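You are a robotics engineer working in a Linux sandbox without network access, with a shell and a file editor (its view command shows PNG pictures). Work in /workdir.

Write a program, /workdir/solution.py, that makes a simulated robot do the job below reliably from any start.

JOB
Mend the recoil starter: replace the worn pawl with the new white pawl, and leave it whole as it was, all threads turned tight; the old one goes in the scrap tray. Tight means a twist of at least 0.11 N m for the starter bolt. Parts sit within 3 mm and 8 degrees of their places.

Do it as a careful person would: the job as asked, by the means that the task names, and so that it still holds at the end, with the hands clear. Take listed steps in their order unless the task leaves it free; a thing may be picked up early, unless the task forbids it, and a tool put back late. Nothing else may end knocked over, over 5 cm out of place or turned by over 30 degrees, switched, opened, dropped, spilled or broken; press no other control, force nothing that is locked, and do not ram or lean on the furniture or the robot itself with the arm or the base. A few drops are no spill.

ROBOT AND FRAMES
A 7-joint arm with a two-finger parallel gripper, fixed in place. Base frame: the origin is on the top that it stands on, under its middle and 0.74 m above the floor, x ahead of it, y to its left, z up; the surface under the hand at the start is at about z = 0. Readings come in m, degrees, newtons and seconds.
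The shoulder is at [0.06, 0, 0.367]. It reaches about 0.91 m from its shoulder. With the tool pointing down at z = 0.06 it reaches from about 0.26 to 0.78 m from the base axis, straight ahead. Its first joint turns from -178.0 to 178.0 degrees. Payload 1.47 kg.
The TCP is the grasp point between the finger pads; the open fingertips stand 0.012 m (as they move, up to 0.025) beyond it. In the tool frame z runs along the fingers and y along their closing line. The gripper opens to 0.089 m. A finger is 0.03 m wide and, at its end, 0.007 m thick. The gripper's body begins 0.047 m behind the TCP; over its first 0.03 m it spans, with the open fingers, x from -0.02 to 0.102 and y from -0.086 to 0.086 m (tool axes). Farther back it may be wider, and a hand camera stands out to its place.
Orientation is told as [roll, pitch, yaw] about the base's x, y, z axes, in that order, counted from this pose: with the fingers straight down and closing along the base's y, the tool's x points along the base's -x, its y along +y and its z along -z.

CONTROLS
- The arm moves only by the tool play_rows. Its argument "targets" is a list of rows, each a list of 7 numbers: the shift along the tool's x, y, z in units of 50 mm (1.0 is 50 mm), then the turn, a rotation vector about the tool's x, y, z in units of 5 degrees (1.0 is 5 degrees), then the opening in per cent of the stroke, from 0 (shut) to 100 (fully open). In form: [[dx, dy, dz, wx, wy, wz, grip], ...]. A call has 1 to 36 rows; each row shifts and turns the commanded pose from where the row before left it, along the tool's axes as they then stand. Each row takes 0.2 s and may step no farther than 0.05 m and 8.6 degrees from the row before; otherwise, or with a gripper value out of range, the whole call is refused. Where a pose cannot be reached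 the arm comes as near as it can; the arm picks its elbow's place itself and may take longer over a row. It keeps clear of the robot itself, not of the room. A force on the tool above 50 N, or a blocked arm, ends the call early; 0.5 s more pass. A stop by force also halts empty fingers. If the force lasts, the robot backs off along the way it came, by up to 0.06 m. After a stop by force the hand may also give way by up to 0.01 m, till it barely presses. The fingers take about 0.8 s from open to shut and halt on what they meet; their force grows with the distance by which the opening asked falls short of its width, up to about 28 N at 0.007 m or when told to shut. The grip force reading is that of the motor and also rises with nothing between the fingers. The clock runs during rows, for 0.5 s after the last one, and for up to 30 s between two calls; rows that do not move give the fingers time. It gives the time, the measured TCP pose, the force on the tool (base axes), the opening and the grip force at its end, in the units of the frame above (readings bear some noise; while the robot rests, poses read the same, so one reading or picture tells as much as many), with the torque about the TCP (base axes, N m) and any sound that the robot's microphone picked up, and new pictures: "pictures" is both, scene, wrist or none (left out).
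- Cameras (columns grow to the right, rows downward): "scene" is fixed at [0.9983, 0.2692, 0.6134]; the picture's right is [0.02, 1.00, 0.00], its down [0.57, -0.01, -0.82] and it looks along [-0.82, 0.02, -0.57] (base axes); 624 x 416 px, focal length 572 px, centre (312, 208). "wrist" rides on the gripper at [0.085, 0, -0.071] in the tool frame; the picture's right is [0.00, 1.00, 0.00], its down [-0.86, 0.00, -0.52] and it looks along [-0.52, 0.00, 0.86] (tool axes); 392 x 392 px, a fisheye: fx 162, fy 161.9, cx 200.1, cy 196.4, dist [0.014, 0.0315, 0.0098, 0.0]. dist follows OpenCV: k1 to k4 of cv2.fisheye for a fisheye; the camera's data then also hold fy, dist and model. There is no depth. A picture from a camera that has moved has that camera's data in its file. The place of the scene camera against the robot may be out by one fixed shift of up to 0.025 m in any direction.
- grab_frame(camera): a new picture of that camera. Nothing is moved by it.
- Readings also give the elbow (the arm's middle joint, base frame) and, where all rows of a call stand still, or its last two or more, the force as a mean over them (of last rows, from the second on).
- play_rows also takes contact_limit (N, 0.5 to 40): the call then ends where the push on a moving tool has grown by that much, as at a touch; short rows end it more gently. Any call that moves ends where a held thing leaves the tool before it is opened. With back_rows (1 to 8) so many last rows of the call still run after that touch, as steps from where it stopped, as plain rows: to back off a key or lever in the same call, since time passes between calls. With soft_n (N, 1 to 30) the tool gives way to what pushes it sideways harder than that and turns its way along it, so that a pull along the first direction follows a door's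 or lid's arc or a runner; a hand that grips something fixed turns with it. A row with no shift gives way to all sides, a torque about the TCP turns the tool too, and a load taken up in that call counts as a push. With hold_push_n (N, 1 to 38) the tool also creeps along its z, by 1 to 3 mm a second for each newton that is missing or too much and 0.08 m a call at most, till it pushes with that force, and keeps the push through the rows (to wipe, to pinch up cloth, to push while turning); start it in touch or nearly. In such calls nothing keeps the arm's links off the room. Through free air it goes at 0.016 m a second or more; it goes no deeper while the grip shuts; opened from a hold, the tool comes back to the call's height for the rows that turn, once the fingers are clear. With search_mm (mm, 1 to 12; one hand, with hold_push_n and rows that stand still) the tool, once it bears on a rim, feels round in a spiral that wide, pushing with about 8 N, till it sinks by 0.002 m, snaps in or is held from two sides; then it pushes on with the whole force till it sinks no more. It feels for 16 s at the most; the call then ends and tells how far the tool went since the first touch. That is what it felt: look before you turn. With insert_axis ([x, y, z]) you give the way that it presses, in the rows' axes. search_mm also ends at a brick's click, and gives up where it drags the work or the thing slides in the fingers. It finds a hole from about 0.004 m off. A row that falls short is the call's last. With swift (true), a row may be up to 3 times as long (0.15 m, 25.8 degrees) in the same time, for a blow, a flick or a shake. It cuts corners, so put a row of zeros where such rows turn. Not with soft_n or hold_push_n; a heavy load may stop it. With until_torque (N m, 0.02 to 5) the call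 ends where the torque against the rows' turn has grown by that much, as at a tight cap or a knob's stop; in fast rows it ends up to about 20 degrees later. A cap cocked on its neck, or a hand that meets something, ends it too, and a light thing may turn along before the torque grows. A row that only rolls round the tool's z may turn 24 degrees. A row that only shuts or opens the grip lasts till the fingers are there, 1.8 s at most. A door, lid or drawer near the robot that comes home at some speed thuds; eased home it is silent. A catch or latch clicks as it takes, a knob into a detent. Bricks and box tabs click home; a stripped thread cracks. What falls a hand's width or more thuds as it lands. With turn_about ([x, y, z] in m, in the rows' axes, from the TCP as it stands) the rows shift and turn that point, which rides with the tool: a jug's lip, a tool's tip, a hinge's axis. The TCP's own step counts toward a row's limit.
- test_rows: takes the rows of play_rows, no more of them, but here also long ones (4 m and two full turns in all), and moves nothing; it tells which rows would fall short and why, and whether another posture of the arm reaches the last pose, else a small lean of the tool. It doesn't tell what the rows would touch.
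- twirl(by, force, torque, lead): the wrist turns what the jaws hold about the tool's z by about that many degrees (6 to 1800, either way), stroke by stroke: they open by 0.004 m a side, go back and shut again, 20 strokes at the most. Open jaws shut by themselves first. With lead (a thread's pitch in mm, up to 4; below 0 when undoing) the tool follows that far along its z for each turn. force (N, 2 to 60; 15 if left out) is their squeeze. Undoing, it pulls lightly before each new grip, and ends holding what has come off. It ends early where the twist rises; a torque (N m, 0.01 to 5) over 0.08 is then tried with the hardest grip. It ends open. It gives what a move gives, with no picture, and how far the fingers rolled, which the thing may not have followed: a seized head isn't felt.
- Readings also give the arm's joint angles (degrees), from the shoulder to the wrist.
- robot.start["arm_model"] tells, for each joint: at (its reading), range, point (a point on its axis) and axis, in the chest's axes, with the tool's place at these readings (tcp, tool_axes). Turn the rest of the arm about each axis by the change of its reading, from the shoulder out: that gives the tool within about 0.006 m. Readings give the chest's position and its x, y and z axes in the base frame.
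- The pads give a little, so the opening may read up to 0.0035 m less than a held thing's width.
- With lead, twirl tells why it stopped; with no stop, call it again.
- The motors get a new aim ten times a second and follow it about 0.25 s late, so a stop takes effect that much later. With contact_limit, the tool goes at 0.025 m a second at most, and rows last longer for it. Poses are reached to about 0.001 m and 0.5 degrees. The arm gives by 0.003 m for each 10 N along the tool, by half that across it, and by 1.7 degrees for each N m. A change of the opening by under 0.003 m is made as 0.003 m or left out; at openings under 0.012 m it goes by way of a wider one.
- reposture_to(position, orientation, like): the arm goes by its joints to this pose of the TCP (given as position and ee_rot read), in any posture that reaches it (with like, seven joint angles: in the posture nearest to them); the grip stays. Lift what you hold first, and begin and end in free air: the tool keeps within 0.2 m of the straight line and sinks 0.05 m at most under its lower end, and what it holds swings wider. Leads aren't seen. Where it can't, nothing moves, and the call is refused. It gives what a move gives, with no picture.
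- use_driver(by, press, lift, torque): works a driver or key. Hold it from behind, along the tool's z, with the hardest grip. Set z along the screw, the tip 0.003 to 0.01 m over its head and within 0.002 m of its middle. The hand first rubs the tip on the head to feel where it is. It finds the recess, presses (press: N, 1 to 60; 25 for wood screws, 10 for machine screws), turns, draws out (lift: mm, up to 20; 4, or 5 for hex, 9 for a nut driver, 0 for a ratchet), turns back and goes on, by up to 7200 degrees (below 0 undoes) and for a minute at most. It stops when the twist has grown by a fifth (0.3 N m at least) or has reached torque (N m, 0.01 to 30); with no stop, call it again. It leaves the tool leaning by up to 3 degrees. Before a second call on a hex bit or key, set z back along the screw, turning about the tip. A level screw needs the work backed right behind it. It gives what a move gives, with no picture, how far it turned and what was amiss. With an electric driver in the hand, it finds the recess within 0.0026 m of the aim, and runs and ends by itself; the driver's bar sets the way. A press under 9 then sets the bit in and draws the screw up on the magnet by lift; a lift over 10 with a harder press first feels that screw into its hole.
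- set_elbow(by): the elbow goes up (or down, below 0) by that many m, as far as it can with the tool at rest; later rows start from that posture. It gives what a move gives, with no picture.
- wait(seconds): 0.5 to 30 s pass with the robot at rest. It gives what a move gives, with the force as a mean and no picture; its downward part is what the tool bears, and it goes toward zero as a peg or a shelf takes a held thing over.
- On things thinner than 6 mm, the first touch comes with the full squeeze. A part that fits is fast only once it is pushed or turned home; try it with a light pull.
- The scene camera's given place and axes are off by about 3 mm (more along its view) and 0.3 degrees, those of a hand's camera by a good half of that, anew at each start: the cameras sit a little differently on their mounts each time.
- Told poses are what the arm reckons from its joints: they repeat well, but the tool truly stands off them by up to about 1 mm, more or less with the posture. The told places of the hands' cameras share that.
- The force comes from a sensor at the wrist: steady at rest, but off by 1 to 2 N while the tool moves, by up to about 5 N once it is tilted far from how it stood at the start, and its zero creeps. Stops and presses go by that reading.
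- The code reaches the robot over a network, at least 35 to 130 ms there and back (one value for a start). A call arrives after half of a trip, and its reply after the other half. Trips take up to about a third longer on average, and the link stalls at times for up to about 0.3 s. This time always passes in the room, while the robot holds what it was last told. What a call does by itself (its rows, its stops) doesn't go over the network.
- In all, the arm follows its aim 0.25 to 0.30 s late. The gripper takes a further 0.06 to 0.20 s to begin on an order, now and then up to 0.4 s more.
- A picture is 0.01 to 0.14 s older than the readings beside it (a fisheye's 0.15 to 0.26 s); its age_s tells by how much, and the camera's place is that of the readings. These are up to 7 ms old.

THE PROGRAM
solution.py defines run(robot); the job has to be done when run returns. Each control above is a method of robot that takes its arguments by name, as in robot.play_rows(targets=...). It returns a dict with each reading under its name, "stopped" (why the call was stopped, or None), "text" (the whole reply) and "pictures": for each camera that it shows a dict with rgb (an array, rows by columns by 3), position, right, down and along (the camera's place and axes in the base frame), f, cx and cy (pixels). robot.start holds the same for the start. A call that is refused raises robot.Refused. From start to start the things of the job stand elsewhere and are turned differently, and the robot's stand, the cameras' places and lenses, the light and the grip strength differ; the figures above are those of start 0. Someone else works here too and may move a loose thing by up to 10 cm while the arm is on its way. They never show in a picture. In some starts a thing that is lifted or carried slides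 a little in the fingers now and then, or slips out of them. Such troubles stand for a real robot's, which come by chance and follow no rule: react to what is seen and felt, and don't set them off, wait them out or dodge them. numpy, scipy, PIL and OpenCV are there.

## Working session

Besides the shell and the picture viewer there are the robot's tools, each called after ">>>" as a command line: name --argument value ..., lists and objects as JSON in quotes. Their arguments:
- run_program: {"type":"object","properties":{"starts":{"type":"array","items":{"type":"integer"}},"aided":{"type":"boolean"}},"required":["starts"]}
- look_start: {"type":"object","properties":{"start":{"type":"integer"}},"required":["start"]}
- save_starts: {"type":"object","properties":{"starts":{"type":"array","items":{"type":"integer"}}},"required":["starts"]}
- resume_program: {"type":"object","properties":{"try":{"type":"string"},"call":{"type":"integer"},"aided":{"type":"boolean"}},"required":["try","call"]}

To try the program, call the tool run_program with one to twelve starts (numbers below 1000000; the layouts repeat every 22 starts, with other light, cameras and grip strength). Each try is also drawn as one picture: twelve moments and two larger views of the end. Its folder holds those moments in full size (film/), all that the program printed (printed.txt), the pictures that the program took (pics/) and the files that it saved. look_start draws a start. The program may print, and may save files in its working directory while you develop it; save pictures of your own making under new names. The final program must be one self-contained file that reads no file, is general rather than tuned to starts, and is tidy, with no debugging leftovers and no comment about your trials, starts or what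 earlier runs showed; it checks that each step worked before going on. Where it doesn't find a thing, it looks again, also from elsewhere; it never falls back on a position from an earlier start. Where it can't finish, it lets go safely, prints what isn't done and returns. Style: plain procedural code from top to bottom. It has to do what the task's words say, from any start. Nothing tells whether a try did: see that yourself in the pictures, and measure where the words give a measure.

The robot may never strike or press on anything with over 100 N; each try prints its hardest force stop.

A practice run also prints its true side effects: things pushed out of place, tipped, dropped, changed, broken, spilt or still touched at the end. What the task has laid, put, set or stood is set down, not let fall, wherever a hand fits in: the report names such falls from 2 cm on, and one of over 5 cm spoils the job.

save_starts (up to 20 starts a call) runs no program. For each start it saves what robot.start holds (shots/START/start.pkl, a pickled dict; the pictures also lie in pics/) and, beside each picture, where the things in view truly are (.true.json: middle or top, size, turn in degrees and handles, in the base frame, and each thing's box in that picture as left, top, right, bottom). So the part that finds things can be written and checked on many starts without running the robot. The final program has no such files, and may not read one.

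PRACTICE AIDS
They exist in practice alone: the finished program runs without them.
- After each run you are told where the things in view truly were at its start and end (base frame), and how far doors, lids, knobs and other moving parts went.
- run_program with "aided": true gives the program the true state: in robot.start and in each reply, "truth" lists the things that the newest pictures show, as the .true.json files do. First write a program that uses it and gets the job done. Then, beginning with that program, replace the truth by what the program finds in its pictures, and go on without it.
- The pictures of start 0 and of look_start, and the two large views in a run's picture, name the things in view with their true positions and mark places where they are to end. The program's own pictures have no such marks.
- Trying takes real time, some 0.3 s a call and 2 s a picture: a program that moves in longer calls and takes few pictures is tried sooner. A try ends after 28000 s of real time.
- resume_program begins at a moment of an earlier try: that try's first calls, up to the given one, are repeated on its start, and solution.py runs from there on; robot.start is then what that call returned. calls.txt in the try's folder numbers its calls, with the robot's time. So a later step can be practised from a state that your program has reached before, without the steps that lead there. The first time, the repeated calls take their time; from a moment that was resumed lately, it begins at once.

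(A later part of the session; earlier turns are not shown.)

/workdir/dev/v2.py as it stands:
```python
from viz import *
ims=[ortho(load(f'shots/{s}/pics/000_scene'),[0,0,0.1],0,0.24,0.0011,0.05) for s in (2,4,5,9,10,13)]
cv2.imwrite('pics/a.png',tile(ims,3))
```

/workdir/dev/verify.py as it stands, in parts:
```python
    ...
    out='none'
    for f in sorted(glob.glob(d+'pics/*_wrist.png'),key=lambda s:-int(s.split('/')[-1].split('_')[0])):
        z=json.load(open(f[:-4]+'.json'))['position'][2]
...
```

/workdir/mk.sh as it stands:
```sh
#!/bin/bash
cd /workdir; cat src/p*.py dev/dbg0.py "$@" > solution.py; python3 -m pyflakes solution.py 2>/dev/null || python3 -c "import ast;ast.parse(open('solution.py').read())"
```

>>> run_program --starts '[132,133,134,135,136,137,138,139,140,141,142]'

```text
start 132: the program ran to its end; ended at 656 s after 316 calls; force stops 0; side effects: none; picture: runs/078_start132/film.png
truly, at the start (base frame, m): recoil starter middle [0.244, 0.237, 0.031], turned 45.0 degrees; white pawl middle [0.332, 0.476, 0.011], turned 60.0 degrees; guide plate middle [0.238, 0.231, 0.051], turned 45.0 degrees; brake washer middle [0.238, 0.231, 0.059], turned 45.0 degrees; starter bolt middle [0.238, 0.231, 0.057], turned 45.0 degrees; worn pawl middle [0.25, 0.26, 0.032], turned 45.0 degrees; scrap top [0.435, 0.513, 0.004], turned 36.0 degrees; starter leaflet middle [0.118, 0.499, 0.133], turned 38.0 degrees
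truly, at the end (base frame, m): recoil starter middle [0.246, 0.237, 0.031], turned 46.0 degrees; white pawl middle [0.252, 0.261, 0.032], turned 47.0 degrees; guide plate middle [0.24, 0.232, 0.051], turned 46.0 degrees; brake washer middle [0.24, 0.232, 0.059], turned 46.0 degrees; starter bolt middle [0.24, 0.232, 0.057], turned 133.0 degrees; worn pawl middle [0.424, 0.521, 0.01], turned 47.0 degrees; scrap top [0.435, 0.513, 0.004], turned 36.0 degrees; starter leaflet middle [0.118, 0.499, 0.133], turned 38.0 degrees; pawl block middle [0.492, 0.382, 0.008], turned 36.0 degrees; scrap tray middle [0.435, 0.513, 0.015], turned 36.0 degrees
The bolt is tightened to 0.22 N m.
The starter is mended.

start 133: the program ran to its end; ended at 799 s after 392 calls; force stops 0; side effects: none; picture: runs/078_start133/film.png
truly, at the start (base frame, m): recoil starter middle [0.483, 0.21, 0.031], turned 112.0 degrees; white pawl middle [0.283, 0.196, 0.011], turned 94.0 degrees; guide plate middle [0.486, 0.203, 0.051], turned 112.0 degrees; brake washer middle [0.486, 0.203, 0.059], turned 112.0 degrees; starter bolt middle [0.486, 0.203, 0.057], turned 112.0 degrees; worn pawl middle [0.464, 0.225, 0.032], turned 112.0 degrees; scrap top [0.211, 0.287, 0.004], turned -28.0 degrees; starter leaflet middle [0.471, -0.056, 0.133], turned 175.0 degrees
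truly, at the end (base frame, m): recoil starter middle [0.482, 0.211, 0.031], turned 111.0 degrees; white pawl middle [0.507, 0.181, 0.032], turned -68.0 degrees; white pawl middle [0.464, 0.226, 0.032], turned 114.0 degrees; guide plate middle [0.486, 0.204, 0.051], turned 111.0 degrees; brake washer middle [0.485, 0.204, 0.059], turned 113.0 degrees; starter bolt middle [0.485, 0.204, 0.057], turned -131.0 degrees; worn pawl middle [0.221, 0.297, 0.01], turned -49.0 degrees; scrap top [0.211, 0.287, 0.004], turned -28.0 degrees; starter leaflet middle [0.471, -0.056, 0.133], turned 175.0 degrees; scrap tray middle [0.211, 0.287, 0.015], turned -28.0 degrees; length of timber middle [0.765, -0.053, 0.019], turned -96.0 degrees; pawl block middle [0.079, 0.277, 0.008], turned 178.0 degrees
The bolt is tightened to 0.16 N m.
The starter is mended.

start 134: the program ran to its end; ended at 726 s after 334 calls; force stops 0; side effects: none; picture: runs/078_start134/film.png
truly, at the start (base frame, m): recoil starter middle [0.305, 0.154, 0.031], turned -7.0 degrees; white pawl middle [0.267, 0.148, 0.032], turned 173.0 degrees; white pawl middle [0.589, 0.101, 0.011], turned 150.0 degrees; guide plate middle [0.297, 0.156, 0.051], turned -7.0 degrees; brake washer middle [0.297, 0.156, 0.059], turned -7.0 degrees; starter bolt middle [0.297, 0.156, 0.057], turned -7.0 degrees; scrap top [0.598, 0.297, 0.004], turned 11.0 degrees; starter leaflet middle [0.281, 0.461, 0.133], turned 27.0 degrees; scrap tray middle [0.598, 0.297, 0.015], turned 11.0 degrees; pawl block middle [0.596, 0.154, 0.008], turned 11.0 degrees
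truly, at the end (base frame, m): recoil starter middle [0.305, 0.154, 0.031], turned -7.0 degrees; white pawl middle [0.327, 0.163, 0.032], turned -7.0 degrees; guide plate middle [0.297, 0.155, 0.051], turned -7.0 degrees; brake washer middle [0.297, 0.155, 0.059], turned -9.0 degrees; starter bolt middle [0.297, 0.155, 0.057], turned 117.0 degrees; worn pawl middle [0.598, 0.298, 0.011], turned -60.0 degrees; scrap top [0.598, 0.297, 0.004], turned 11.0 degrees; starter leaflet middle [0.281, 0.461, 0.133], turned 27.0 degrees; pawl block middle [0.596, 0.154, 0.008], turned 11.0 degrees; scrap tray middle [0.598, 0.297, 0.015], turned 11.0 degrees
Trying again: the washer slipped from the fingers
The bolt is tightened to 0.17 N m.
The starter is mended.

start 135: the program ran to its end; ended at 682 s after 331 calls; force stops 0; side effects: none; picture: runs/078_start135/film.png
truly, at the start (base frame, m): recoil starter middle [0.409, 0.254, 0.031], turned 164.0 degrees; white pawl middle [0.37, 0.124, 0.011], turned 69.0 degrees; guide plate middle [0.417, 0.251, 0.051], turned 164.0 degrees; brake washer middle [0.417, 0.251, 0.059], turned 164.0 degrees; starter bolt middle [0.417, 0.251, 0.057], turned 164.0 degrees; scrap top [0.182, 0.207, 0.004], turned 88.0 degrees; pawl block middle [0.077, 0.26, 0.008], turned 177.0 degrees; scrap tray middle [0.182, 0.207, 0.015], turned 88.0 degrees
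truly, at the end (base frame, m): recoil starter middle [0.409, 0.253, 0.031], turned 163.0 degrees; white pawl middle [0.448, 0.253, 0.032], turned -17.0 degrees; guide plate middle [0.417, 0.25, 0.051], turned 164.0 degrees; brake washer middle [0.417, 0.25, 0.059], turned 162.0 degrees; starter bolt middle [0.417, 0.251, 0.057], turned -62.0 degrees; worn pawl middle [0.18, 0.195, 0.01], turned -162.0 degrees; scrap top [0.182, 0.207, 0.004], turned 88.0 degrees; scrap tray middle [0.182, 0.207, 0.015], turned 88.0 degrees; pawl block middle [0.077, 0.26, 0.008], turned 177.0 degrees; starter leaflet middle [0.39, -0.128, 0.133], turned 160.0 degrees
The bolt is tightened to 0.17 N m.
The starter is mended.

start 136: the program ran to its end; ended at 676 s after 311 calls; force stops 0; side effects: none; picture: runs/078_start136/film.png
truly, at the start (base frame, m): recoil starter middle [0.284, 0.329, 0.031], turned 41.0 degrees; white pawl middle [0.264, 0.296, 0.032], turned -139.0 degrees; white pawl middle [0.428, 0.234, 0.011], turned 147.0 degrees; guide plate middle [0.278, 0.324, 0.051], turned 41.0 degrees; brake washer middle [0.278, 0.324, 0.059], turned 41.0 degrees; starter bolt middle [0.278, 0.324, 0.057], turned 41.0 degrees; scrap top [0.456, 0.523, 0.004], turned 34.0 degrees; pawl block middle [0.51, 0.391, 0.008], turned 34.0 degrees
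truly, at the end (base frame, m): recoil starter middle [0.284, 0.33, 0.031], turned 41.0 degrees; white pawl middle [0.292, 0.353, 0.032], turned 41.0 degrees; guide plate middle [0.278, 0.324, 0.051], turned 42.0 degrees; brake washer middle [0.278, 0.325, 0.059], turned 41.0 degrees; starter bolt middle [0.278, 0.325, 0.057], turned 141.0 degrees; worn pawl middle [0.456, 0.525, 0.011], turned -36.0 degrees; scrap top [0.456, 0.523, 0.004], turned 34.0 degrees; pawl block middle [0.511, 0.391, 0.008], turned 35.0 degrees; scrap tray middle [0.456, 0.523, 0.015], turned 34.0 degrees; starter leaflet middle [0.007, 0.518, 0.133], turned 36.0 degrees
The bolt is tightened to 0.18 N m.
The starter is mended.

start 137: the program ran to its end; ended at 664 s after 322 calls; force stops 0; side effects: none; picture: runs/078_start137/film.png
truly, at the start (base frame, m): recoil starter middle [0.232, 0.251, 0.031], turned 1.0 degrees; white pawl middle [0.371, 0.406, 0.011], turned -60.0 degrees; guide plate middle [0.224, 0.251, 0.051], turned 1.0 degrees; brake washer middle [0.224, 0.251, 0.059], turned 1.0 degrees; starter bolt middle [0.224, 0.251, 0.057], turned 1.0 degrees; worn pawl middle [0.253, 0.263, 0.032], turned 1.0 degrees; scrap top [0.437, 0.547, 0.004], turned 35.0 degrees; starter leaflet middle [0.123, 0.612, 0.133], turned 35.0 degrees; scrap tray middle [0.437, 0.547, 0.015], turned 35.0 degrees; pawl block middle [0.493, 0.416, 0.008], turned 35.0 degrees
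truly, at the end (base frame, m): recoil starter middle [0.232, 0.25, 0.031], turned 2.0 degrees; white pawl middle [0.252, 0.263, 0.032], turned 1.0 degrees; guide plate middle [0.224, 0.25, 0.051], turned 1.0 degrees; brake washer middle [0.224, 0.251, 0.059], turned 1.0 degrees; starter bolt middle [0.224, 0.25, 0.057], turned 124.0 degrees; worn pawl middle [0.438, 0.547, 0.011], turned -32.0 degrees; scrap top [0.437, 0.547, 0.004], turned 35.0 degrees; pawl block middle [0.493, 0.416, 0.008], turned 35.0 degrees; starter leaflet middle [0.123, 0.612, 0.133], turned 35.0 degrees; scrap tray middle [0.437, 0.547, 0.015], turned 35.0 degrees
The bolt is tightened to 0.21 N m.
The starter is mended.

start 138: the program ran to its end; ended at 713 s after 345 calls; force stops 0; side effects: none; picture: runs/078_start138/film.png
truly, at the start (base frame, m): recoil starter middle [0.295, 0.364, 0.031], turned -8.0 degrees; white pawl middle [0.602, 0.495, 0.011], turned 87.0 degrees; guide plate middle [0.287, 0.366, 0.051], turned -8.0 degrees; brake washer middle [0.287, 0.366, 0.059], turned -8.0 degrees; starter bolt middle [0.287, 0.366, 0.057], turned -8.0 degrees; scrap top [0.445, 0.586, 0.004], turned 37.0 degrees
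truly, at the end (base frame, m): recoil starter middle [0.294, 0.363, 0.031], turned -8.0 degrees; white pawl middle [0.316, 0.372, 0.032], turned -9.0 degrees; guide plate middle [0.286, 0.365, 0.051], turned -9.0 degrees; brake washer middle [0.286, 0.365, 0.059], turned -7.0 degrees; starter bolt middle [0.286, 0.365, 0.057], turned 82.0 degrees; worn pawl middle [0.442, 0.58, 0.01], turned 136.0 degrees; scrap top [0.445, 0.586, 0.004], turned 37.0 degrees; pawl block middle [0.504, 0.456, 0.008], turned 36.0 degrees; scrap tray middle [0.445, 0.586, 0.015], turned 37.0 degrees; starter leaflet middle [0.007, 0.49, 0.133], turned 32.0 degrees
Trying again: the washer slipped from the fingers
The bolt is tightened to 0.18 N m.
The starter is mended.

start 139: the program ran to its end; ended at 669 s after 314 calls; force stops 0; side effects: none; picture: runs/078_start139/film.png
truly, at the start (base frame, m): recoil starter middle [0.377, 0.257, 0.031], turned 35.0 degrees; white pawl middle [0.576, 0.325, 0.011], turned 83.0 degrees; guide plate middle [0.371, 0.252, 0.051], turned 35.0 degrees; brake washer middle [0.371, 0.252, 0.059], turned 35.0 degrees; starter bolt middle [0.371, 0.252, 0.057], turned 35.0 degrees; worn pawl middle [0.387, 0.279, 0.032], turned 35.0 degrees; scrap top [0.497, 0.511, 0.004], turned 31.0 degrees; starter leaflet middle [0.038, 0.533, 0.133], turned 23.0 degrees
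truly, at the end (base frame, m): recoil starter middle [0.377, 0.258, 0.031], turned 34.0 degrees; white pawl middle [0.388, 0.28, 0.032], turned 33.0 degrees; guide plate middle [0.371, 0.253, 0.051], turned 34.0 degrees; brake washer middle [0.371, 0.254, 0.059], turned 34.0 degrees; starter bolt middle [0.371, 0.253, 0.057], turned 122.0 degrees; worn pawl middle [0.486, 0.52, 0.01], turned 42.0 degrees; scrap top [0.497, 0.511, 0.004], turned 31.0 degrees; pawl block middle [0.542, 0.375, 0.008], turned 31.0 degrees; scrap tray middle [0.497, 0.511, 0.015], turned 31.0 degrees; starter leaflet middle [0.038, 0.533, 0.133], turned 23.0 degrees
The bolt is tightened to 0.17 N m.
The starter is mended.

start 140: the program ran to its end; ended at 736 s after 367 calls; force stops 0; side effects: none; picture: runs/078_start140/film.png
truly, at the start (base frame, m): recoil starter middle [0.302, 0.331, 0.031], turned 31.0 degrees; white pawl middle [0.547, 0.359, 0.011], turned -172.0 degrees; guide plate middle [0.295, 0.327, 0.051], turned 31.0 degrees; brake washer middle [0.295, 0.327, 0.059], turned 31.0 degrees; starter bolt middle [0.295, 0.327, 0.057], turned 31.0 degrees; worn pawl middle [0.314, 0.352, 0.032], turned 31.0 degrees; scrap top [0.43, 0.542, 0.004], turned 37.0 degrees; starter leaflet middle [-0.017, 0.468, 0.133], turned 26.0 degrees
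truly, at the end (base frame, m): recoil starter middle [0.303, 0.333, 0.031], turned 28.0 degrees; white pawl middle [0.315, 0.353, 0.032], turned 29.0 degrees; guide plate middle [0.296, 0.329, 0.051], turned 28.0 degrees; brake washer middle [0.296, 0.329, 0.059], turned 26.0 degrees; starter bolt middle [0.296, 0.329, 0.057], turned 136.0 degrees; worn pawl middle [0.43, 0.543, 0.011], turned -34.0 degrees; scrap top [0.43, 0.542, 0.004], turned 37.0 degrees; pawl block middle [0.49, 0.413, 0.008], turned 37.0 degrees; scrap tray middle [0.43, 0.542, 0.015], turned 37.0 degrees; starter leaflet middle [-0.017, 0.468, 0.133], turned 26.0 degrees
Trying again: the washer is not in the fingers
The bolt is tightened to 0.17 N m.
The starter is mended.

start 141: the program ran to its end; ended at 716 s after 338 calls; force stops 0; side effects: none; picture: runs/078_start141/film.png
truly, at the start (base frame, m): recoil starter middle [0.028, -0.239, 0.031], turned -97.0 degrees; white pawl middle [0.099, -0.68, 0.011], turned 111.0 degrees; guide plate middle [0.029, -0.231, 0.051], turned -97.0 degrees; brake washer middle [0.029, -0.231, 0.059], turned -97.0 degrees; starter bolt middle [0.029, -0.231, 0.057], turned -97.0 degrees; scrap top [0.1, -0.51, 0.004], turned 1.0 degrees; scrap tray middle [0.1, -0.51, 0.015], turned 1.0 degrees; pawl block middle [0.016, -0.615, 0.008], turned -91.0 degrees
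truly, at the end (base frame, m): recoil starter middle [0.028, -0.24, 0.031], turned -97.0 degrees; white pawl middle [0.038, -0.262, 0.032], turned -97.0 degrees; guide plate middle [0.029, -0.232, 0.051], turned -96.0 degrees; brake washer middle [0.029, -0.232, 0.059], turned -97.0 degrees; starter bolt middle [0.029, -0.232, 0.057], turned 47.0 degrees; worn pawl middle [0.116, -0.509, 0.01], turned -94.0 degrees; scrap top [0.1, -0.51, 0.004], turned 1.0 degrees; scrap tray middle [0.1, -0.51, 0.015], turned 1.0 degrees; starter leaflet middle [0.333, -0.37, 0.133], turned -97.0 degrees; pawl block middle [0.016, -0.615, 0.008], turned -91.0 degrees; length of timber middle [0.332, 0.078, 0.019], turned -4.0 degrees
Trying again: the fingers do not come down beside the worn pawl
Trying again: the fingers do not come down beside the worn pawl
The bolt is tightened to 0.18 N m.
The starter is mended.

start 142: the program ran to its end; ended at 669 s after 309 calls; force stops 0; side effects: none; picture: runs/078_start142/film.png
truly, at the start (base frame, m): recoil starter middle [0.13, -0.223, 0.031], turned -48.0 degrees; white pawl middle [0.514, -0.603, 0.011], turned 73.0 degrees; guide plate middle [0.125, -0.217, 0.051], turned -48.0 degrees; brake washer middle [0.125, -0.217, 0.059], turned -48.0 degrees; starter bolt middle [0.125, -0.217, 0.057], turned -48.0 degrees; scrap top [0.372, -0.277, 0.004], turned 115.0 degrees; scrap tray middle [0.372, -0.277, 0.015], turned 115.0 degrees; pawl block middle [0.365, -0.521, 0.008], turned -59.0 degrees
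truly, at the end (base frame, m): recoil starter middle [0.13, -0.223, 0.031], turned -46.0 degrees; guide plate middle [0.125, -0.217, 0.051], turned -47.0 degrees; brake washer middle [0.125, -0.217, 0.059], turned -48.0 degrees; starter bolt middle [0.124, -0.217, 0.057], turned 69.0 degrees; worn pawl middle [0.372, -0.277, 0.011], turned 34.0 degrees; scrap top [0.372, -0.277, 0.004], turned 115.0 degrees; scrap tray middle [0.372, -0.277, 0.015], turned 115.0 degrees; pawl block middle [0.364, -0.521, 0.008], turned -59.0 degrees
The bolt is tightened to 0.18 N m.
The starter is mended.
```

```bash
cd /workdir; python3 dev/verify.py 078; head -5 runs/078_start140/calls.txt; ls runs/078_start140; for r in runs/06[789]_* runs/070_*; do echo $r $(grep -c "^#.* shut_on washer" $r/log.txt) $(grep -c "PRINT.*washer slipped" $r/log.txt); done; cat dev/strip.py
```

```text
078 132 229 0.67 0.4mm -0.3deg | 0.66 0.2mm -0.3deg
078 133 231 0.69 0.1mm 0.4deg | 0.80 0.7mm -0.4deg
078 134 227 0.70 0.9mm -0.8deg | 0.74 0.2mm -0.3deg
078 135 234 0.72 0.6mm -0.3deg | 0.83 0.5mm -0.2deg
078 136 226 0.75 1.0mm 0.2deg | 0.69 0.2mm 0.1deg
078 137 232 0.79 1.0mm -0.6deg | 0.90 0.3mm -0.4deg
078 138 229 0.64 0.7mm -1.0deg | 0.68 0.2mm -0.2deg
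078 139 242 0.84 1.2mm -1.4deg | 0.75 0.1mm 0.0deg
078 140 233 0.76 0.8mm 0.9deg | 0.83 0.4mm 0.1deg
078 141 260 0.71 0.7mm -0.8deg | 0.67 0.3mm -0.1deg
078 142 231 0.74 0.5mm -0.0deg | 0.68 0.3mm -0.3deg
1 1.2 s play_rows
2 1.3 s grab_frame
3 1.4 s grab_frame
4 7.4 s play_rows
5 7.6 s grab_frame
calls.txt
film
film.png
pics
printed.txt
solution.py
runs/067_start2105 17 1
runs/067_start2107 30 2
runs/067_start2108 11 0
runs/067_start2114 30 0
runs/067_start2119 12 0
runs/067_start2123 1 0
runs/068_start2205 26 0
runs/068_start2208 26 0
runs/068_start2211 29 2
runs/068_start2213 31 1
runs/068_start2219 9 0
runs/069_start2233 33 1
runs/069_start2237 12 0
runs/069_start2241 31 6
runs/069_start2243 3 0
runs/070_start2303 1 0
runs/070_start2307 1 0
runs/070_start2312 29 1
runs/070_start2316 6 0
import sys,glob
from PIL import Image, ImageDraw
d=glob.glob('/workdir/runs/%s'%sys.argv[1])[0]; lo,n=int(sys.argv[2]),int(sys.argv[3]); st=int(sys.argv[4]) if len(sys.argv)>4 else 1
f=sorted(glob.glob(d+'/pics/*wrist.png'), key=lambda s:int(s.split('/')[-1].split('_')[0]))
f=[x for x in f if int(x.split('/')[-1].split('_')[0])>=lo][::st][:n]
W=392; c=min(4,len(f)); im=Image.new('RGB',(W*c,W*((len(f)+c-1)//c)))
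for i,k in enumerate(f):
    a=Image.open(k).convert('RGB'); ImageDraw.Draw(a).text((5,5),k.split('/')[-1],fill=(255,255,0)); im.paste(a,((i%c)*W,(i//c)*W))
im.save('/tmp/m.png')
```

View /workdir/runs/078_start142/film.png

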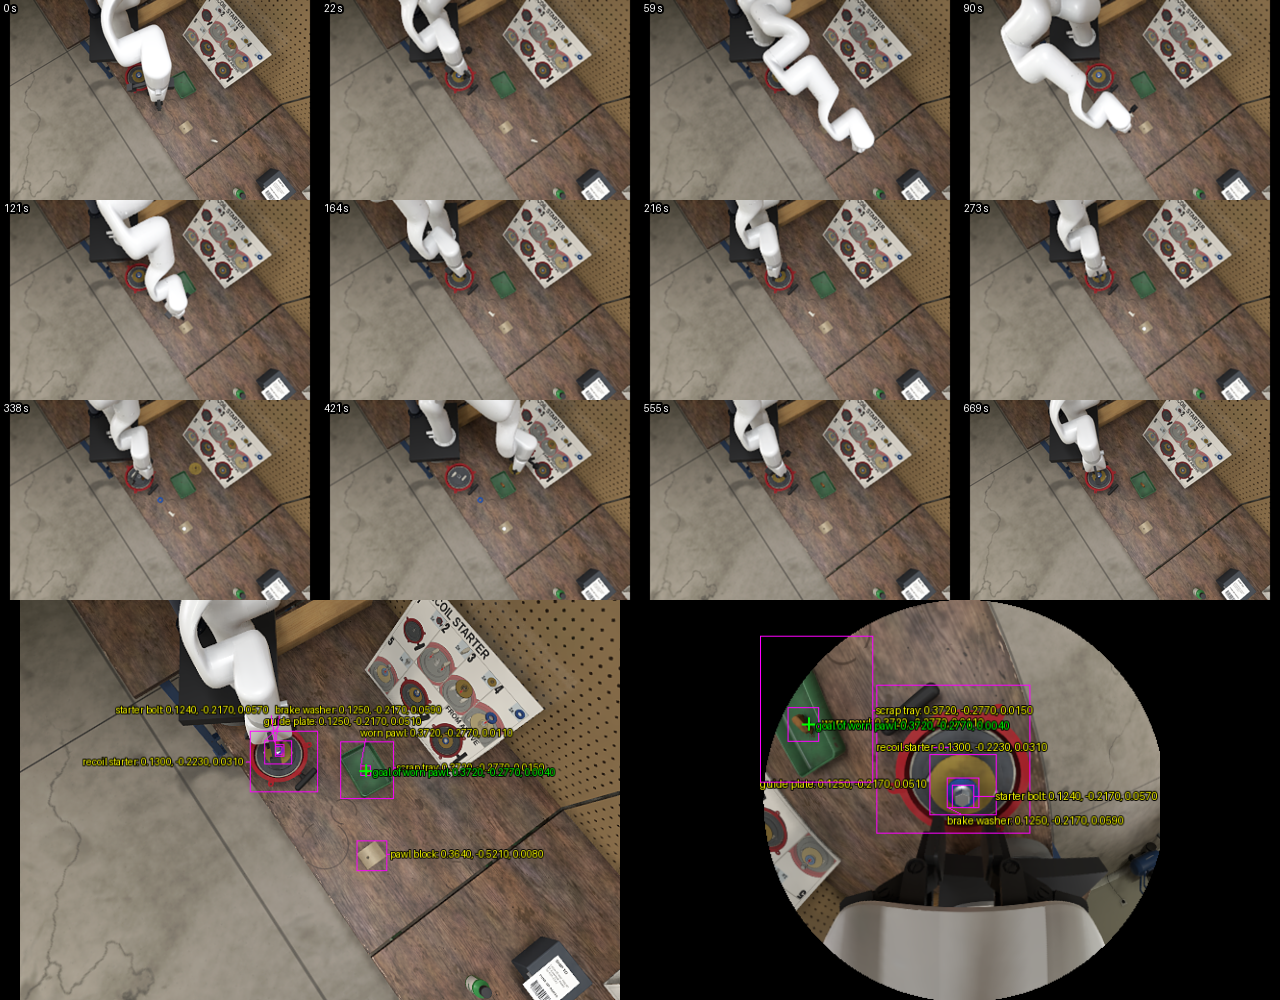

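```bash
cd /workdir && python3 dev/strip.py 078_start140 240 8 1 && cp /tmp/m.png /tmp/m1.png; ls runs/078_start141/pics | grep wrist | tr '\n' ' ' | sed 's/_wrist.png//g; s/[0-9]*_wrist.json//g'; python3 dev/strip.py 078_start141 165 12 1
```

```text
 000  003  006  008  010  013  015  017  020  023  026  031  036  038  059  077  083  148  159  171  184  186  188  191  196  199  205  207  209  211  213  217  229  232  242  250  252  254  256  258  260  265  271  282  284  288  295  303  305  309  315  322  381 
```

View /tmp/m1.png

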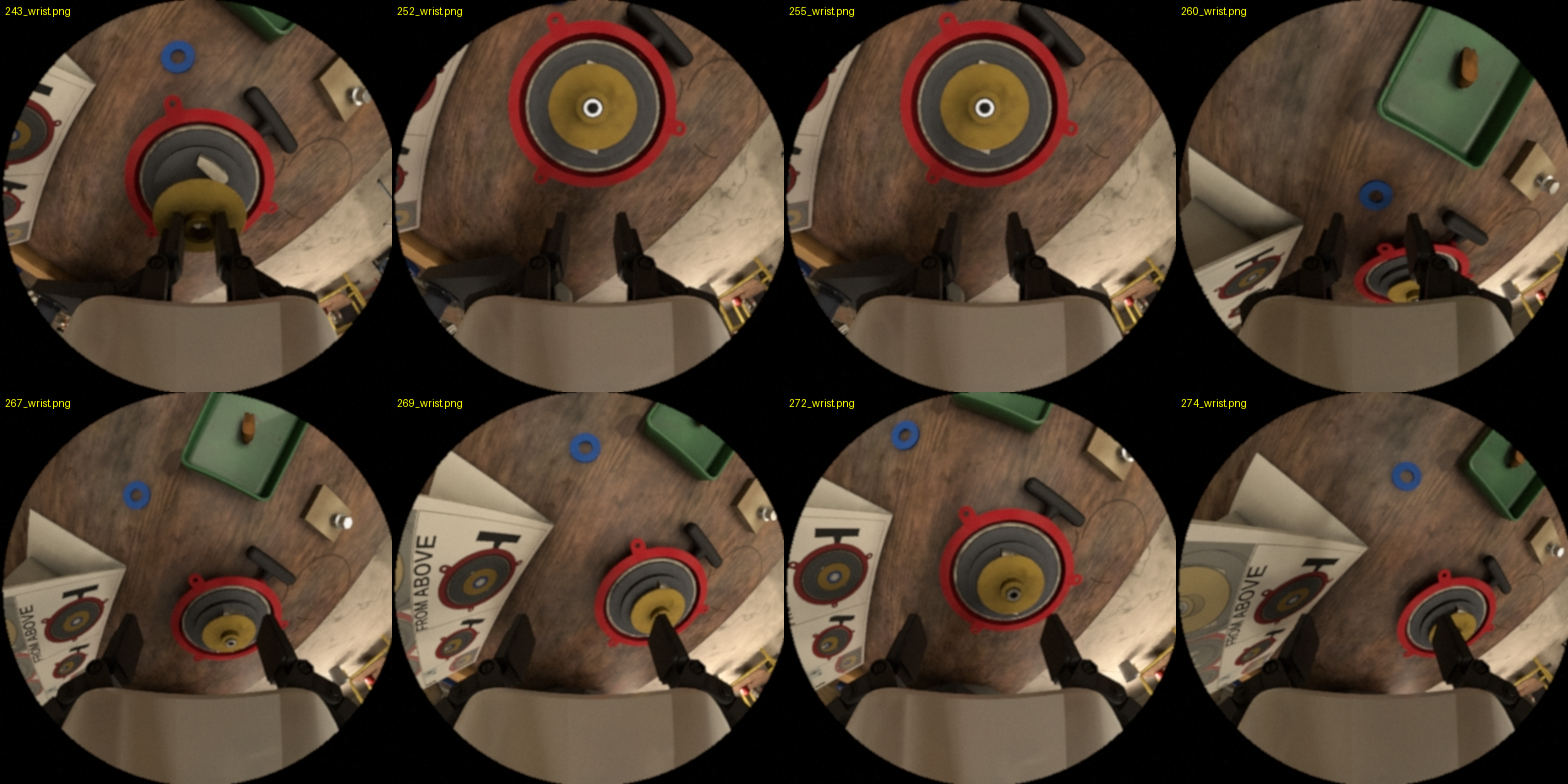

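View /tmp/m.png

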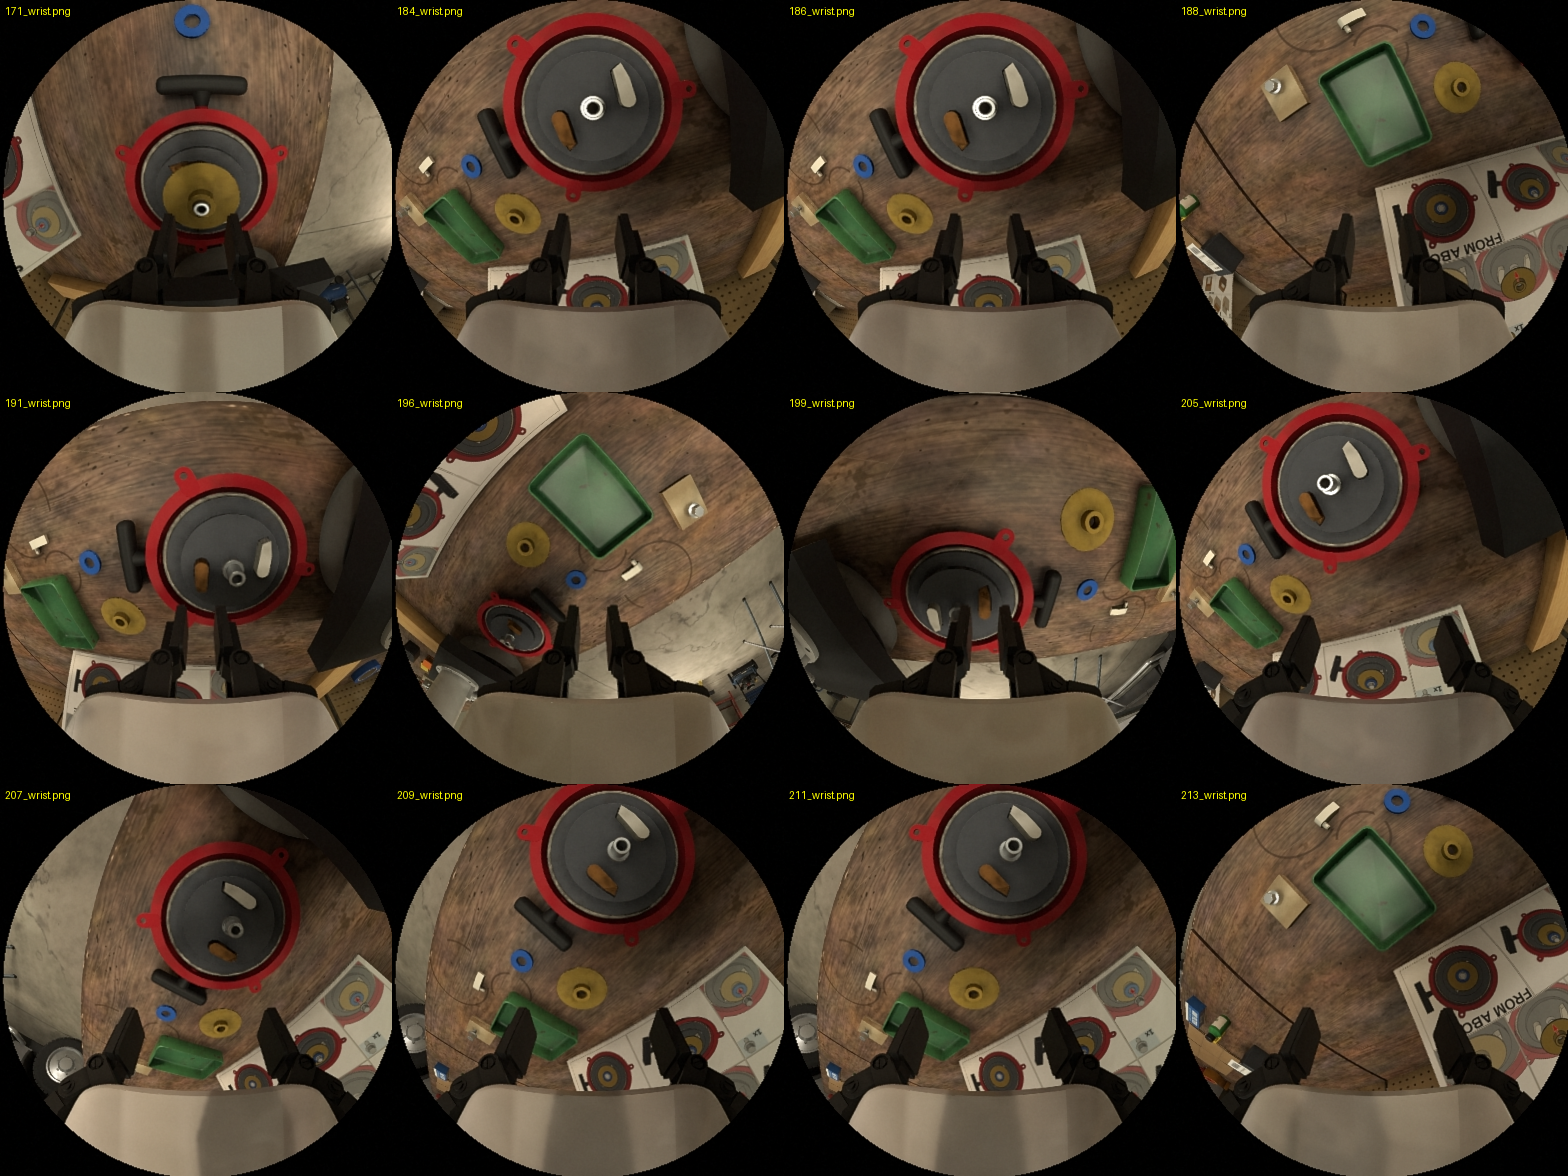

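```bash
cd /workdir && ./mk.sh dev/e0.py && ./ck | tail -1
```

```text
smoke ok
```

>>> run_program --starts '[141,2517,2539]' --aided true

```text
start 141: the program ran to its end; ended at 812 s after 369 calls; force stops 0; side effects: none; picture: runs/079_start141/film.png
truly, at the start (base frame, m): recoil starter middle [0.028, -0.239, 0.031], turned -97.0 degrees; white pawl middle [0.099, -0.68, 0.011], turned 111.0 degrees; guide plate middle [0.029, -0.231, 0.051], turned -97.0 degrees; brake washer middle [0.029, -0.231, 0.059], turned -97.0 degrees; starter bolt middle [0.029, -0.231, 0.057], turned -97.0 degrees; scrap top [0.1, -0.51, 0.004], turned 1.0 degrees; scrap tray middle [0.1, -0.51, 0.015], turned 1.0 degrees; pawl block middle [0.016, -0.615, 0.008], turned -91.0 degrees
truly, at the end (base frame, m): recoil starter middle [0.028, -0.24, 0.031], turned -97.0 degrees; white pawl middle [0.037, -0.263, 0.032], turned -99.0 degrees; guide plate middle [0.028, -0.232, 0.051], turned -98.0 degrees; brake washer middle [0.029, -0.233, 0.059], turned -94.0 degrees; starter bolt middle [0.029, -0.232, 0.057], turned 105.0 degrees; worn pawl middle [0.1, -0.51, 0.011], turned -175.0 degrees; scrap top [0.1, -0.51, 0.004], turned 1.0 degrees; scrap tray middle [0.1, -0.51, 0.015], turned 1.0 degrees; starter leaflet middle [0.333, -0.37, 0.133], turned -97.0 degrees; pawl block middle [0.016, -0.615, 0.008], turned -92.0 degrees; length of timber middle [0.332, 0.078, 0.019], turned -4.0 degrees
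bolt slipped from the fingers
bolt slipped from the fingers
The bolt is tightened to 0.18 N m.
The starter is mended.

start 2517: the program ran to its end; ended at 676 s after 309 calls; force stops 0; side effects: none; picture: runs/079_start2517/film.png
truly, at the start (base frame, m): recoil starter middle [0.028, -0.239, 0.031], turned -97.0 degrees; white pawl middle [0.099, -0.68, 0.011], turned 111.0 degrees; guide plate middle [0.029, -0.231, 0.051], turned -97.0 degrees; brake washer middle [0.029, -0.231, 0.059], turned -97.0 degrees; starter bolt middle [0.029, -0.231, 0.057], turned -97.0 degrees; worn pawl middle [0.037, -0.262, 0.032], turned -97.0 degrees; scrap top [0.1, -0.51, 0.004], turned 1.0 degrees; scrap tray middle [0.1, -0.51, 0.015], turned 1.0 degrees; pawl block middle [0.016, -0.615, 0.008], turned -91.0 degrees; starter leaflet middle [0.333, -0.37, 0.133], turned -97.0 degrees
truly, at the end (base frame, m): recoil starter middle [0.027, -0.24, 0.031], turned -97.0 degrees; white pawl middle [0.036, -0.263, 0.032], turned -98.0 degrees; guide plate middle [0.029, -0.232, 0.051], turned -97.0 degrees; brake washer middle [0.029, -0.232, 0.059], turned -98.0 degrees; starter bolt middle [0.029, -0.232, 0.057], turned 47.0 degrees; worn pawl middle [0.098, -0.509, 0.011], turned 5.0 degrees; scrap top [0.1, -0.51, 0.004], turned 1.0 degrees; scrap tray middle [0.1, -0.51, 0.015], turned 1.0 degrees; starter leaflet middle [0.333, -0.37, 0.133], turned -97.0 degrees; pawl block middle [0.016, -0.616, 0.008], turned -91.0 degrees; length of timber middle [0.332, 0.078, 0.019], turned -4.0 degrees
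The bolt is tightened to 0.17 N m.
The starter is mended.

start 2539: the program ran to its end; ended at 704 s after 325 calls; force stops 0; side effects: none; picture: runs/079_start2539/film.png
truly, at the start (base frame, m): recoil starter middle [0.028, -0.239, 0.031], turned -97.0 degrees; white pawl middle [0.099, -0.68, 0.011], turned 111.0 degrees; guide plate middle [0.029, -0.231, 0.051], turned -97.0 degrees; brake washer middle [0.029, -0.231, 0.059], turned -97.0 degrees; starter bolt middle [0.029, -0.231, 0.057], turned -97.0 degrees; worn pawl middle [0.037, -0.262, 0.032], turned -97.0 degrees; scrap top [0.1, -0.51, 0.004], turned 1.0 degrees; scrap tray middle [0.1, -0.51, 0.015], turned 1.0 degrees; starter leaflet middle [0.333, -0.37, 0.133], turned -97.0 degrees; pawl block middle [0.016, -0.615, 0.008], turned -91.0 degrees
truly, at the end (base frame, m): recoil starter middle [0.025, -0.239, 0.031], turned -97.0 degrees; white pawl middle [0.035, -0.261, 0.032], turned -97.0 degrees; guide plate middle [0.027, -0.231, 0.051], turned -91.0 degrees; brake washer middle [0.027, -0.231, 0.059], turned -99.0 degrees; starter bolt middle [0.026, -0.231, 0.057], turned 45.0 degrees; worn pawl middle [0.084, -0.51, 0.01], turned 88.0 degrees; scrap top [0.1, -0.51, 0.004], turned 1.0 degrees; scrap tray middle [0.1, -0.51, 0.015], turned 1.0 degrees; starter leaflet middle [0.333, -0.37, 0.133], turned -97.0 degrees; pawl block middle [0.017, -0.615, 0.008], turned -91.0 degrees
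washer slipped from the fingers
The bolt is tightened to 0.17 N m.
The starter is mended.
```

```bash
cd /workdir && f() { sed 's/  */ /g; s/the force on the tool//' | cut -c1-170; }; for r in runs/079_*; do echo == $r; grep -B4 -A1 "come_down worn" $r/log.txt | grep -v "take\|= hover" | f; done; grep -B5 -A1 "held thing left" runs/079_start2539/log.txt | f; for r in runs/077_start2400 runs/077_start2408; do grep -B5 "PRINT.*washer slipped" $r/log.txt | f; done; sed -n 189,203p runs/078_start141/calls.txt | tr '\n' ';'; cat runs/078_start141/pics/19[19]_wrist.json | cut -c1-200
```

```text
== runs/079_start141
#209 hover starter <lambda>
 #210 play 475.2 [0.0516, -0.2627, 0.1049] [-5.7 -0. ] err [ 0.7 0.6 -0.1] F [0.1, -0.2, 0.8] M 0.01 w 0.0205 q [-92, -5, 1, 171, 0, 14, -86] 
#211 come_down worn pawl [ 0.0508 -0.2627 0.0598 -5.6089 0. ]
 #212 play[4] 479.1 [0.0511, -0.2636, 0.0603] [-5.6 0. ] err [ 0.2 -0.8 0.4] F [0.0, -0.6, 0.6] M 0.01 w 0.0205 q [-92, 10, 0, 169, -1, 2, -86] 
== runs/079_start2517
 #155 play[8] 332.6 [0.0515, -0.2627, 0.106] [175.2 -0. ] err [ 0.1 -0.3 1.1] F [0.3, 0.2, -0.3] M 0.01 w 0.0204 q [-64, -6, -32, 170, -12, 15, 101] 
REPOSTURE [-64. -6. -32. 170. -12. 15. 101.] [-79. -5. -14. 171. -5. 15. 96.] None dev xy 0 z 0..1
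#157 come_down worn pawl [ 0.0516 -0.2622 0.0602 -184.7493 0. ]
 #158 play[4] 337.7 [0.0515, -0.2629, 0.06] [175.3 0. ] err [-0.1 -0.6 -0.2] F [0.2, 0.3, -0.2] M 0.0 w 0.0204 q [-87, 10, -2, 169, 13, 2, 84] 
== runs/079_start2539
 #152 play 329.7 [0.0486, -0.2621, 0.1053] [175.7 0. ] err [0.2 0.1 0.3] F [-0.8, -0.8, -0.3] M 0.0 w 0.0205 q [-76, -6, -19, 171, -7, 15, 97] 
 #153 play[8] 330.5 [0.0487, -0.2622, 0.1053] [175.7 0. ] err [0.3 0. 0.4] F [-0.7, -0.8, -0.2] M 0.01 w 0.0205 q [-76, -6, -19, 171, -7, 15, 97] 
#154 come_down worn pawl [ 0.0483 -0.2621 0.0594 -184.24 0. ]
 #155 play[4] 334.5 [0.0488, -0.2625, 0.0604] [175.8 -0. ] err [ 0.4 -0.4 0.8] F [-0.7, -1.1, 0.0] M 0.01 w 0.0205 q [-82, 10, -4, 168, 22, 2, 76] 
 = hover [ 0.0257 -0.2311 0. 264.2765 0. ]
#231 fit_in [ 0.0257 -0.2314 0.0866 -95.7412 0. ] 0.0040
 #232 play[4] 483.1 [0.026, -0.2316, 0.0907] [-95.7 0. ] err [ 0.3 -0.2 0.1] F [-0.1, -1.2, -0.3] M 0.02 w 0.0328 q [-84, -5, -18, 176, -9, 10, 3] 
 #233 play[3] 484.8 [0.0261, -0.2315, 0.0854] [-95.7 0. ] err [ 0.3 -0.1 -0. ] F [-0.6, -0.6, -0.2] M 0.02 w 0.0328 q [-82, -3, -18, 175, -7, 8, 2] stopped in row 6:  cha
 #234 play 486.2 [0.026, -0.2315, 0.0908] [-95.7 0. ] err [0.5 0.1 0.2] F [-0.9, -1.3, -0.4] M 0.02 w 0.0328 q [-84, -5, -18, 176, -10, 10, 4] 
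 #235 play[3] 488.0 [0.0256, -0.2337, 0.0873] [-95.7 0. ] err [ 0.1 0.1 -0.1] F [-0.3, -0.5, -0.5] M 0.01 w 0.0241 q [-82, -3, -19, 175, -7, 8, 2] stopped in row 6: the h
PRINT Trying again: the washer slipped from the fingers
 #186 play[5] 386.8 [0.2963, 0.1554, 0.0925] [23.5 0. ] err [-0.5 -0. 0.3] F [-0.4, 0.4, 0.4] M 0.01 w 0.0329 q [17, 2, 16, 167, -1, 12, 10] 
#186 park
#186 set_down [ 0.4219 0.238 0.0251 33.3233 0.1 ]
 #187 play 389.5 [0.4227, 0.2379, 0.1019] [33.3 0.1] err [ 0.6 -0. -0.3] F [-1.3, 0.4, 0.3] M 0.01 w 0.0329 q [18, 20, 14, 136, -11, 25, 8] 
 #188 play[8] 393.1 [0.4225, 0.2374, 0.0562] [33.3 0.1] err [ 0.5 -0.5 -0. ] F [-0.9, 0.8, 0.7] M 0.01 w 0.0265 q [21, 27, 10, 135, -15, 19, 11] stopped in row 17: the he
PRINT Trying again: the washer slipped from the fingers
#346 shut_on washer [ 0.2232 -0.3444 -0.0002 -34.6159 -0.0364] 0.0330
 #347 set_opening 709.6 [0.2236, -0.3457, 0.0252] [-64.9 0. ] err [ 0.3 -0.9 -0.1] F [0.2, 0.2, 0.4] M -0.01 w 0.0328 q [-69, 28, 3, 144, -10, 8, 8] 
 #348 play[5] 710.9 [0.2236, -0.3452, 0.0406] [-64.9 0. ] err [ 0.3 -0.3 0.2] F [0.0, 0.0, -0.2] M -0.02 w 0.0328 q [-70, 25, 4, 145, -9, 10, 8] 
#348 hover starter <lambda>
 #349 play 713.6 [0.1397, -0.2409, 0.1072] [-75.9 -0. ] err [0.2 0.2 0.6] F [-0.3, -0.4, 0.4] M -0.03 w 0.0268 q [-75, -7, 4, 172, 2, 15, 2] stopped in row 10: the held t
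PRINT Trying again: the washer slipped from the fingers
189 395.7 s play_rows;190 396.9 s play_rows;191 400.0 s play_rows;192 400.1 s grab_frame;193 404.5 s play_rows;194 405.5 s play_rows;195 405.6 s grab_frame;196 407.3 s play_rows;197 410.3 s play_rows;198 413.7 s play_rows;199 419.7 s play_rows;200 420.6 s play_rows;201 422.3 s play_rows;202 423.7 s play_rows;203 431.4 s play_rows;{"position": [-0.0338, -0.2559, 0.1752], "right": [0.0809, 0.9967, -0.0006], "down": [0.8519, -0.0689, 0.5192], "along": [0.5175, -0.0425, -0.8546], "f": 162.0, "cx": 200.1, "cy": 196.4, "fy": 161.9, 
```

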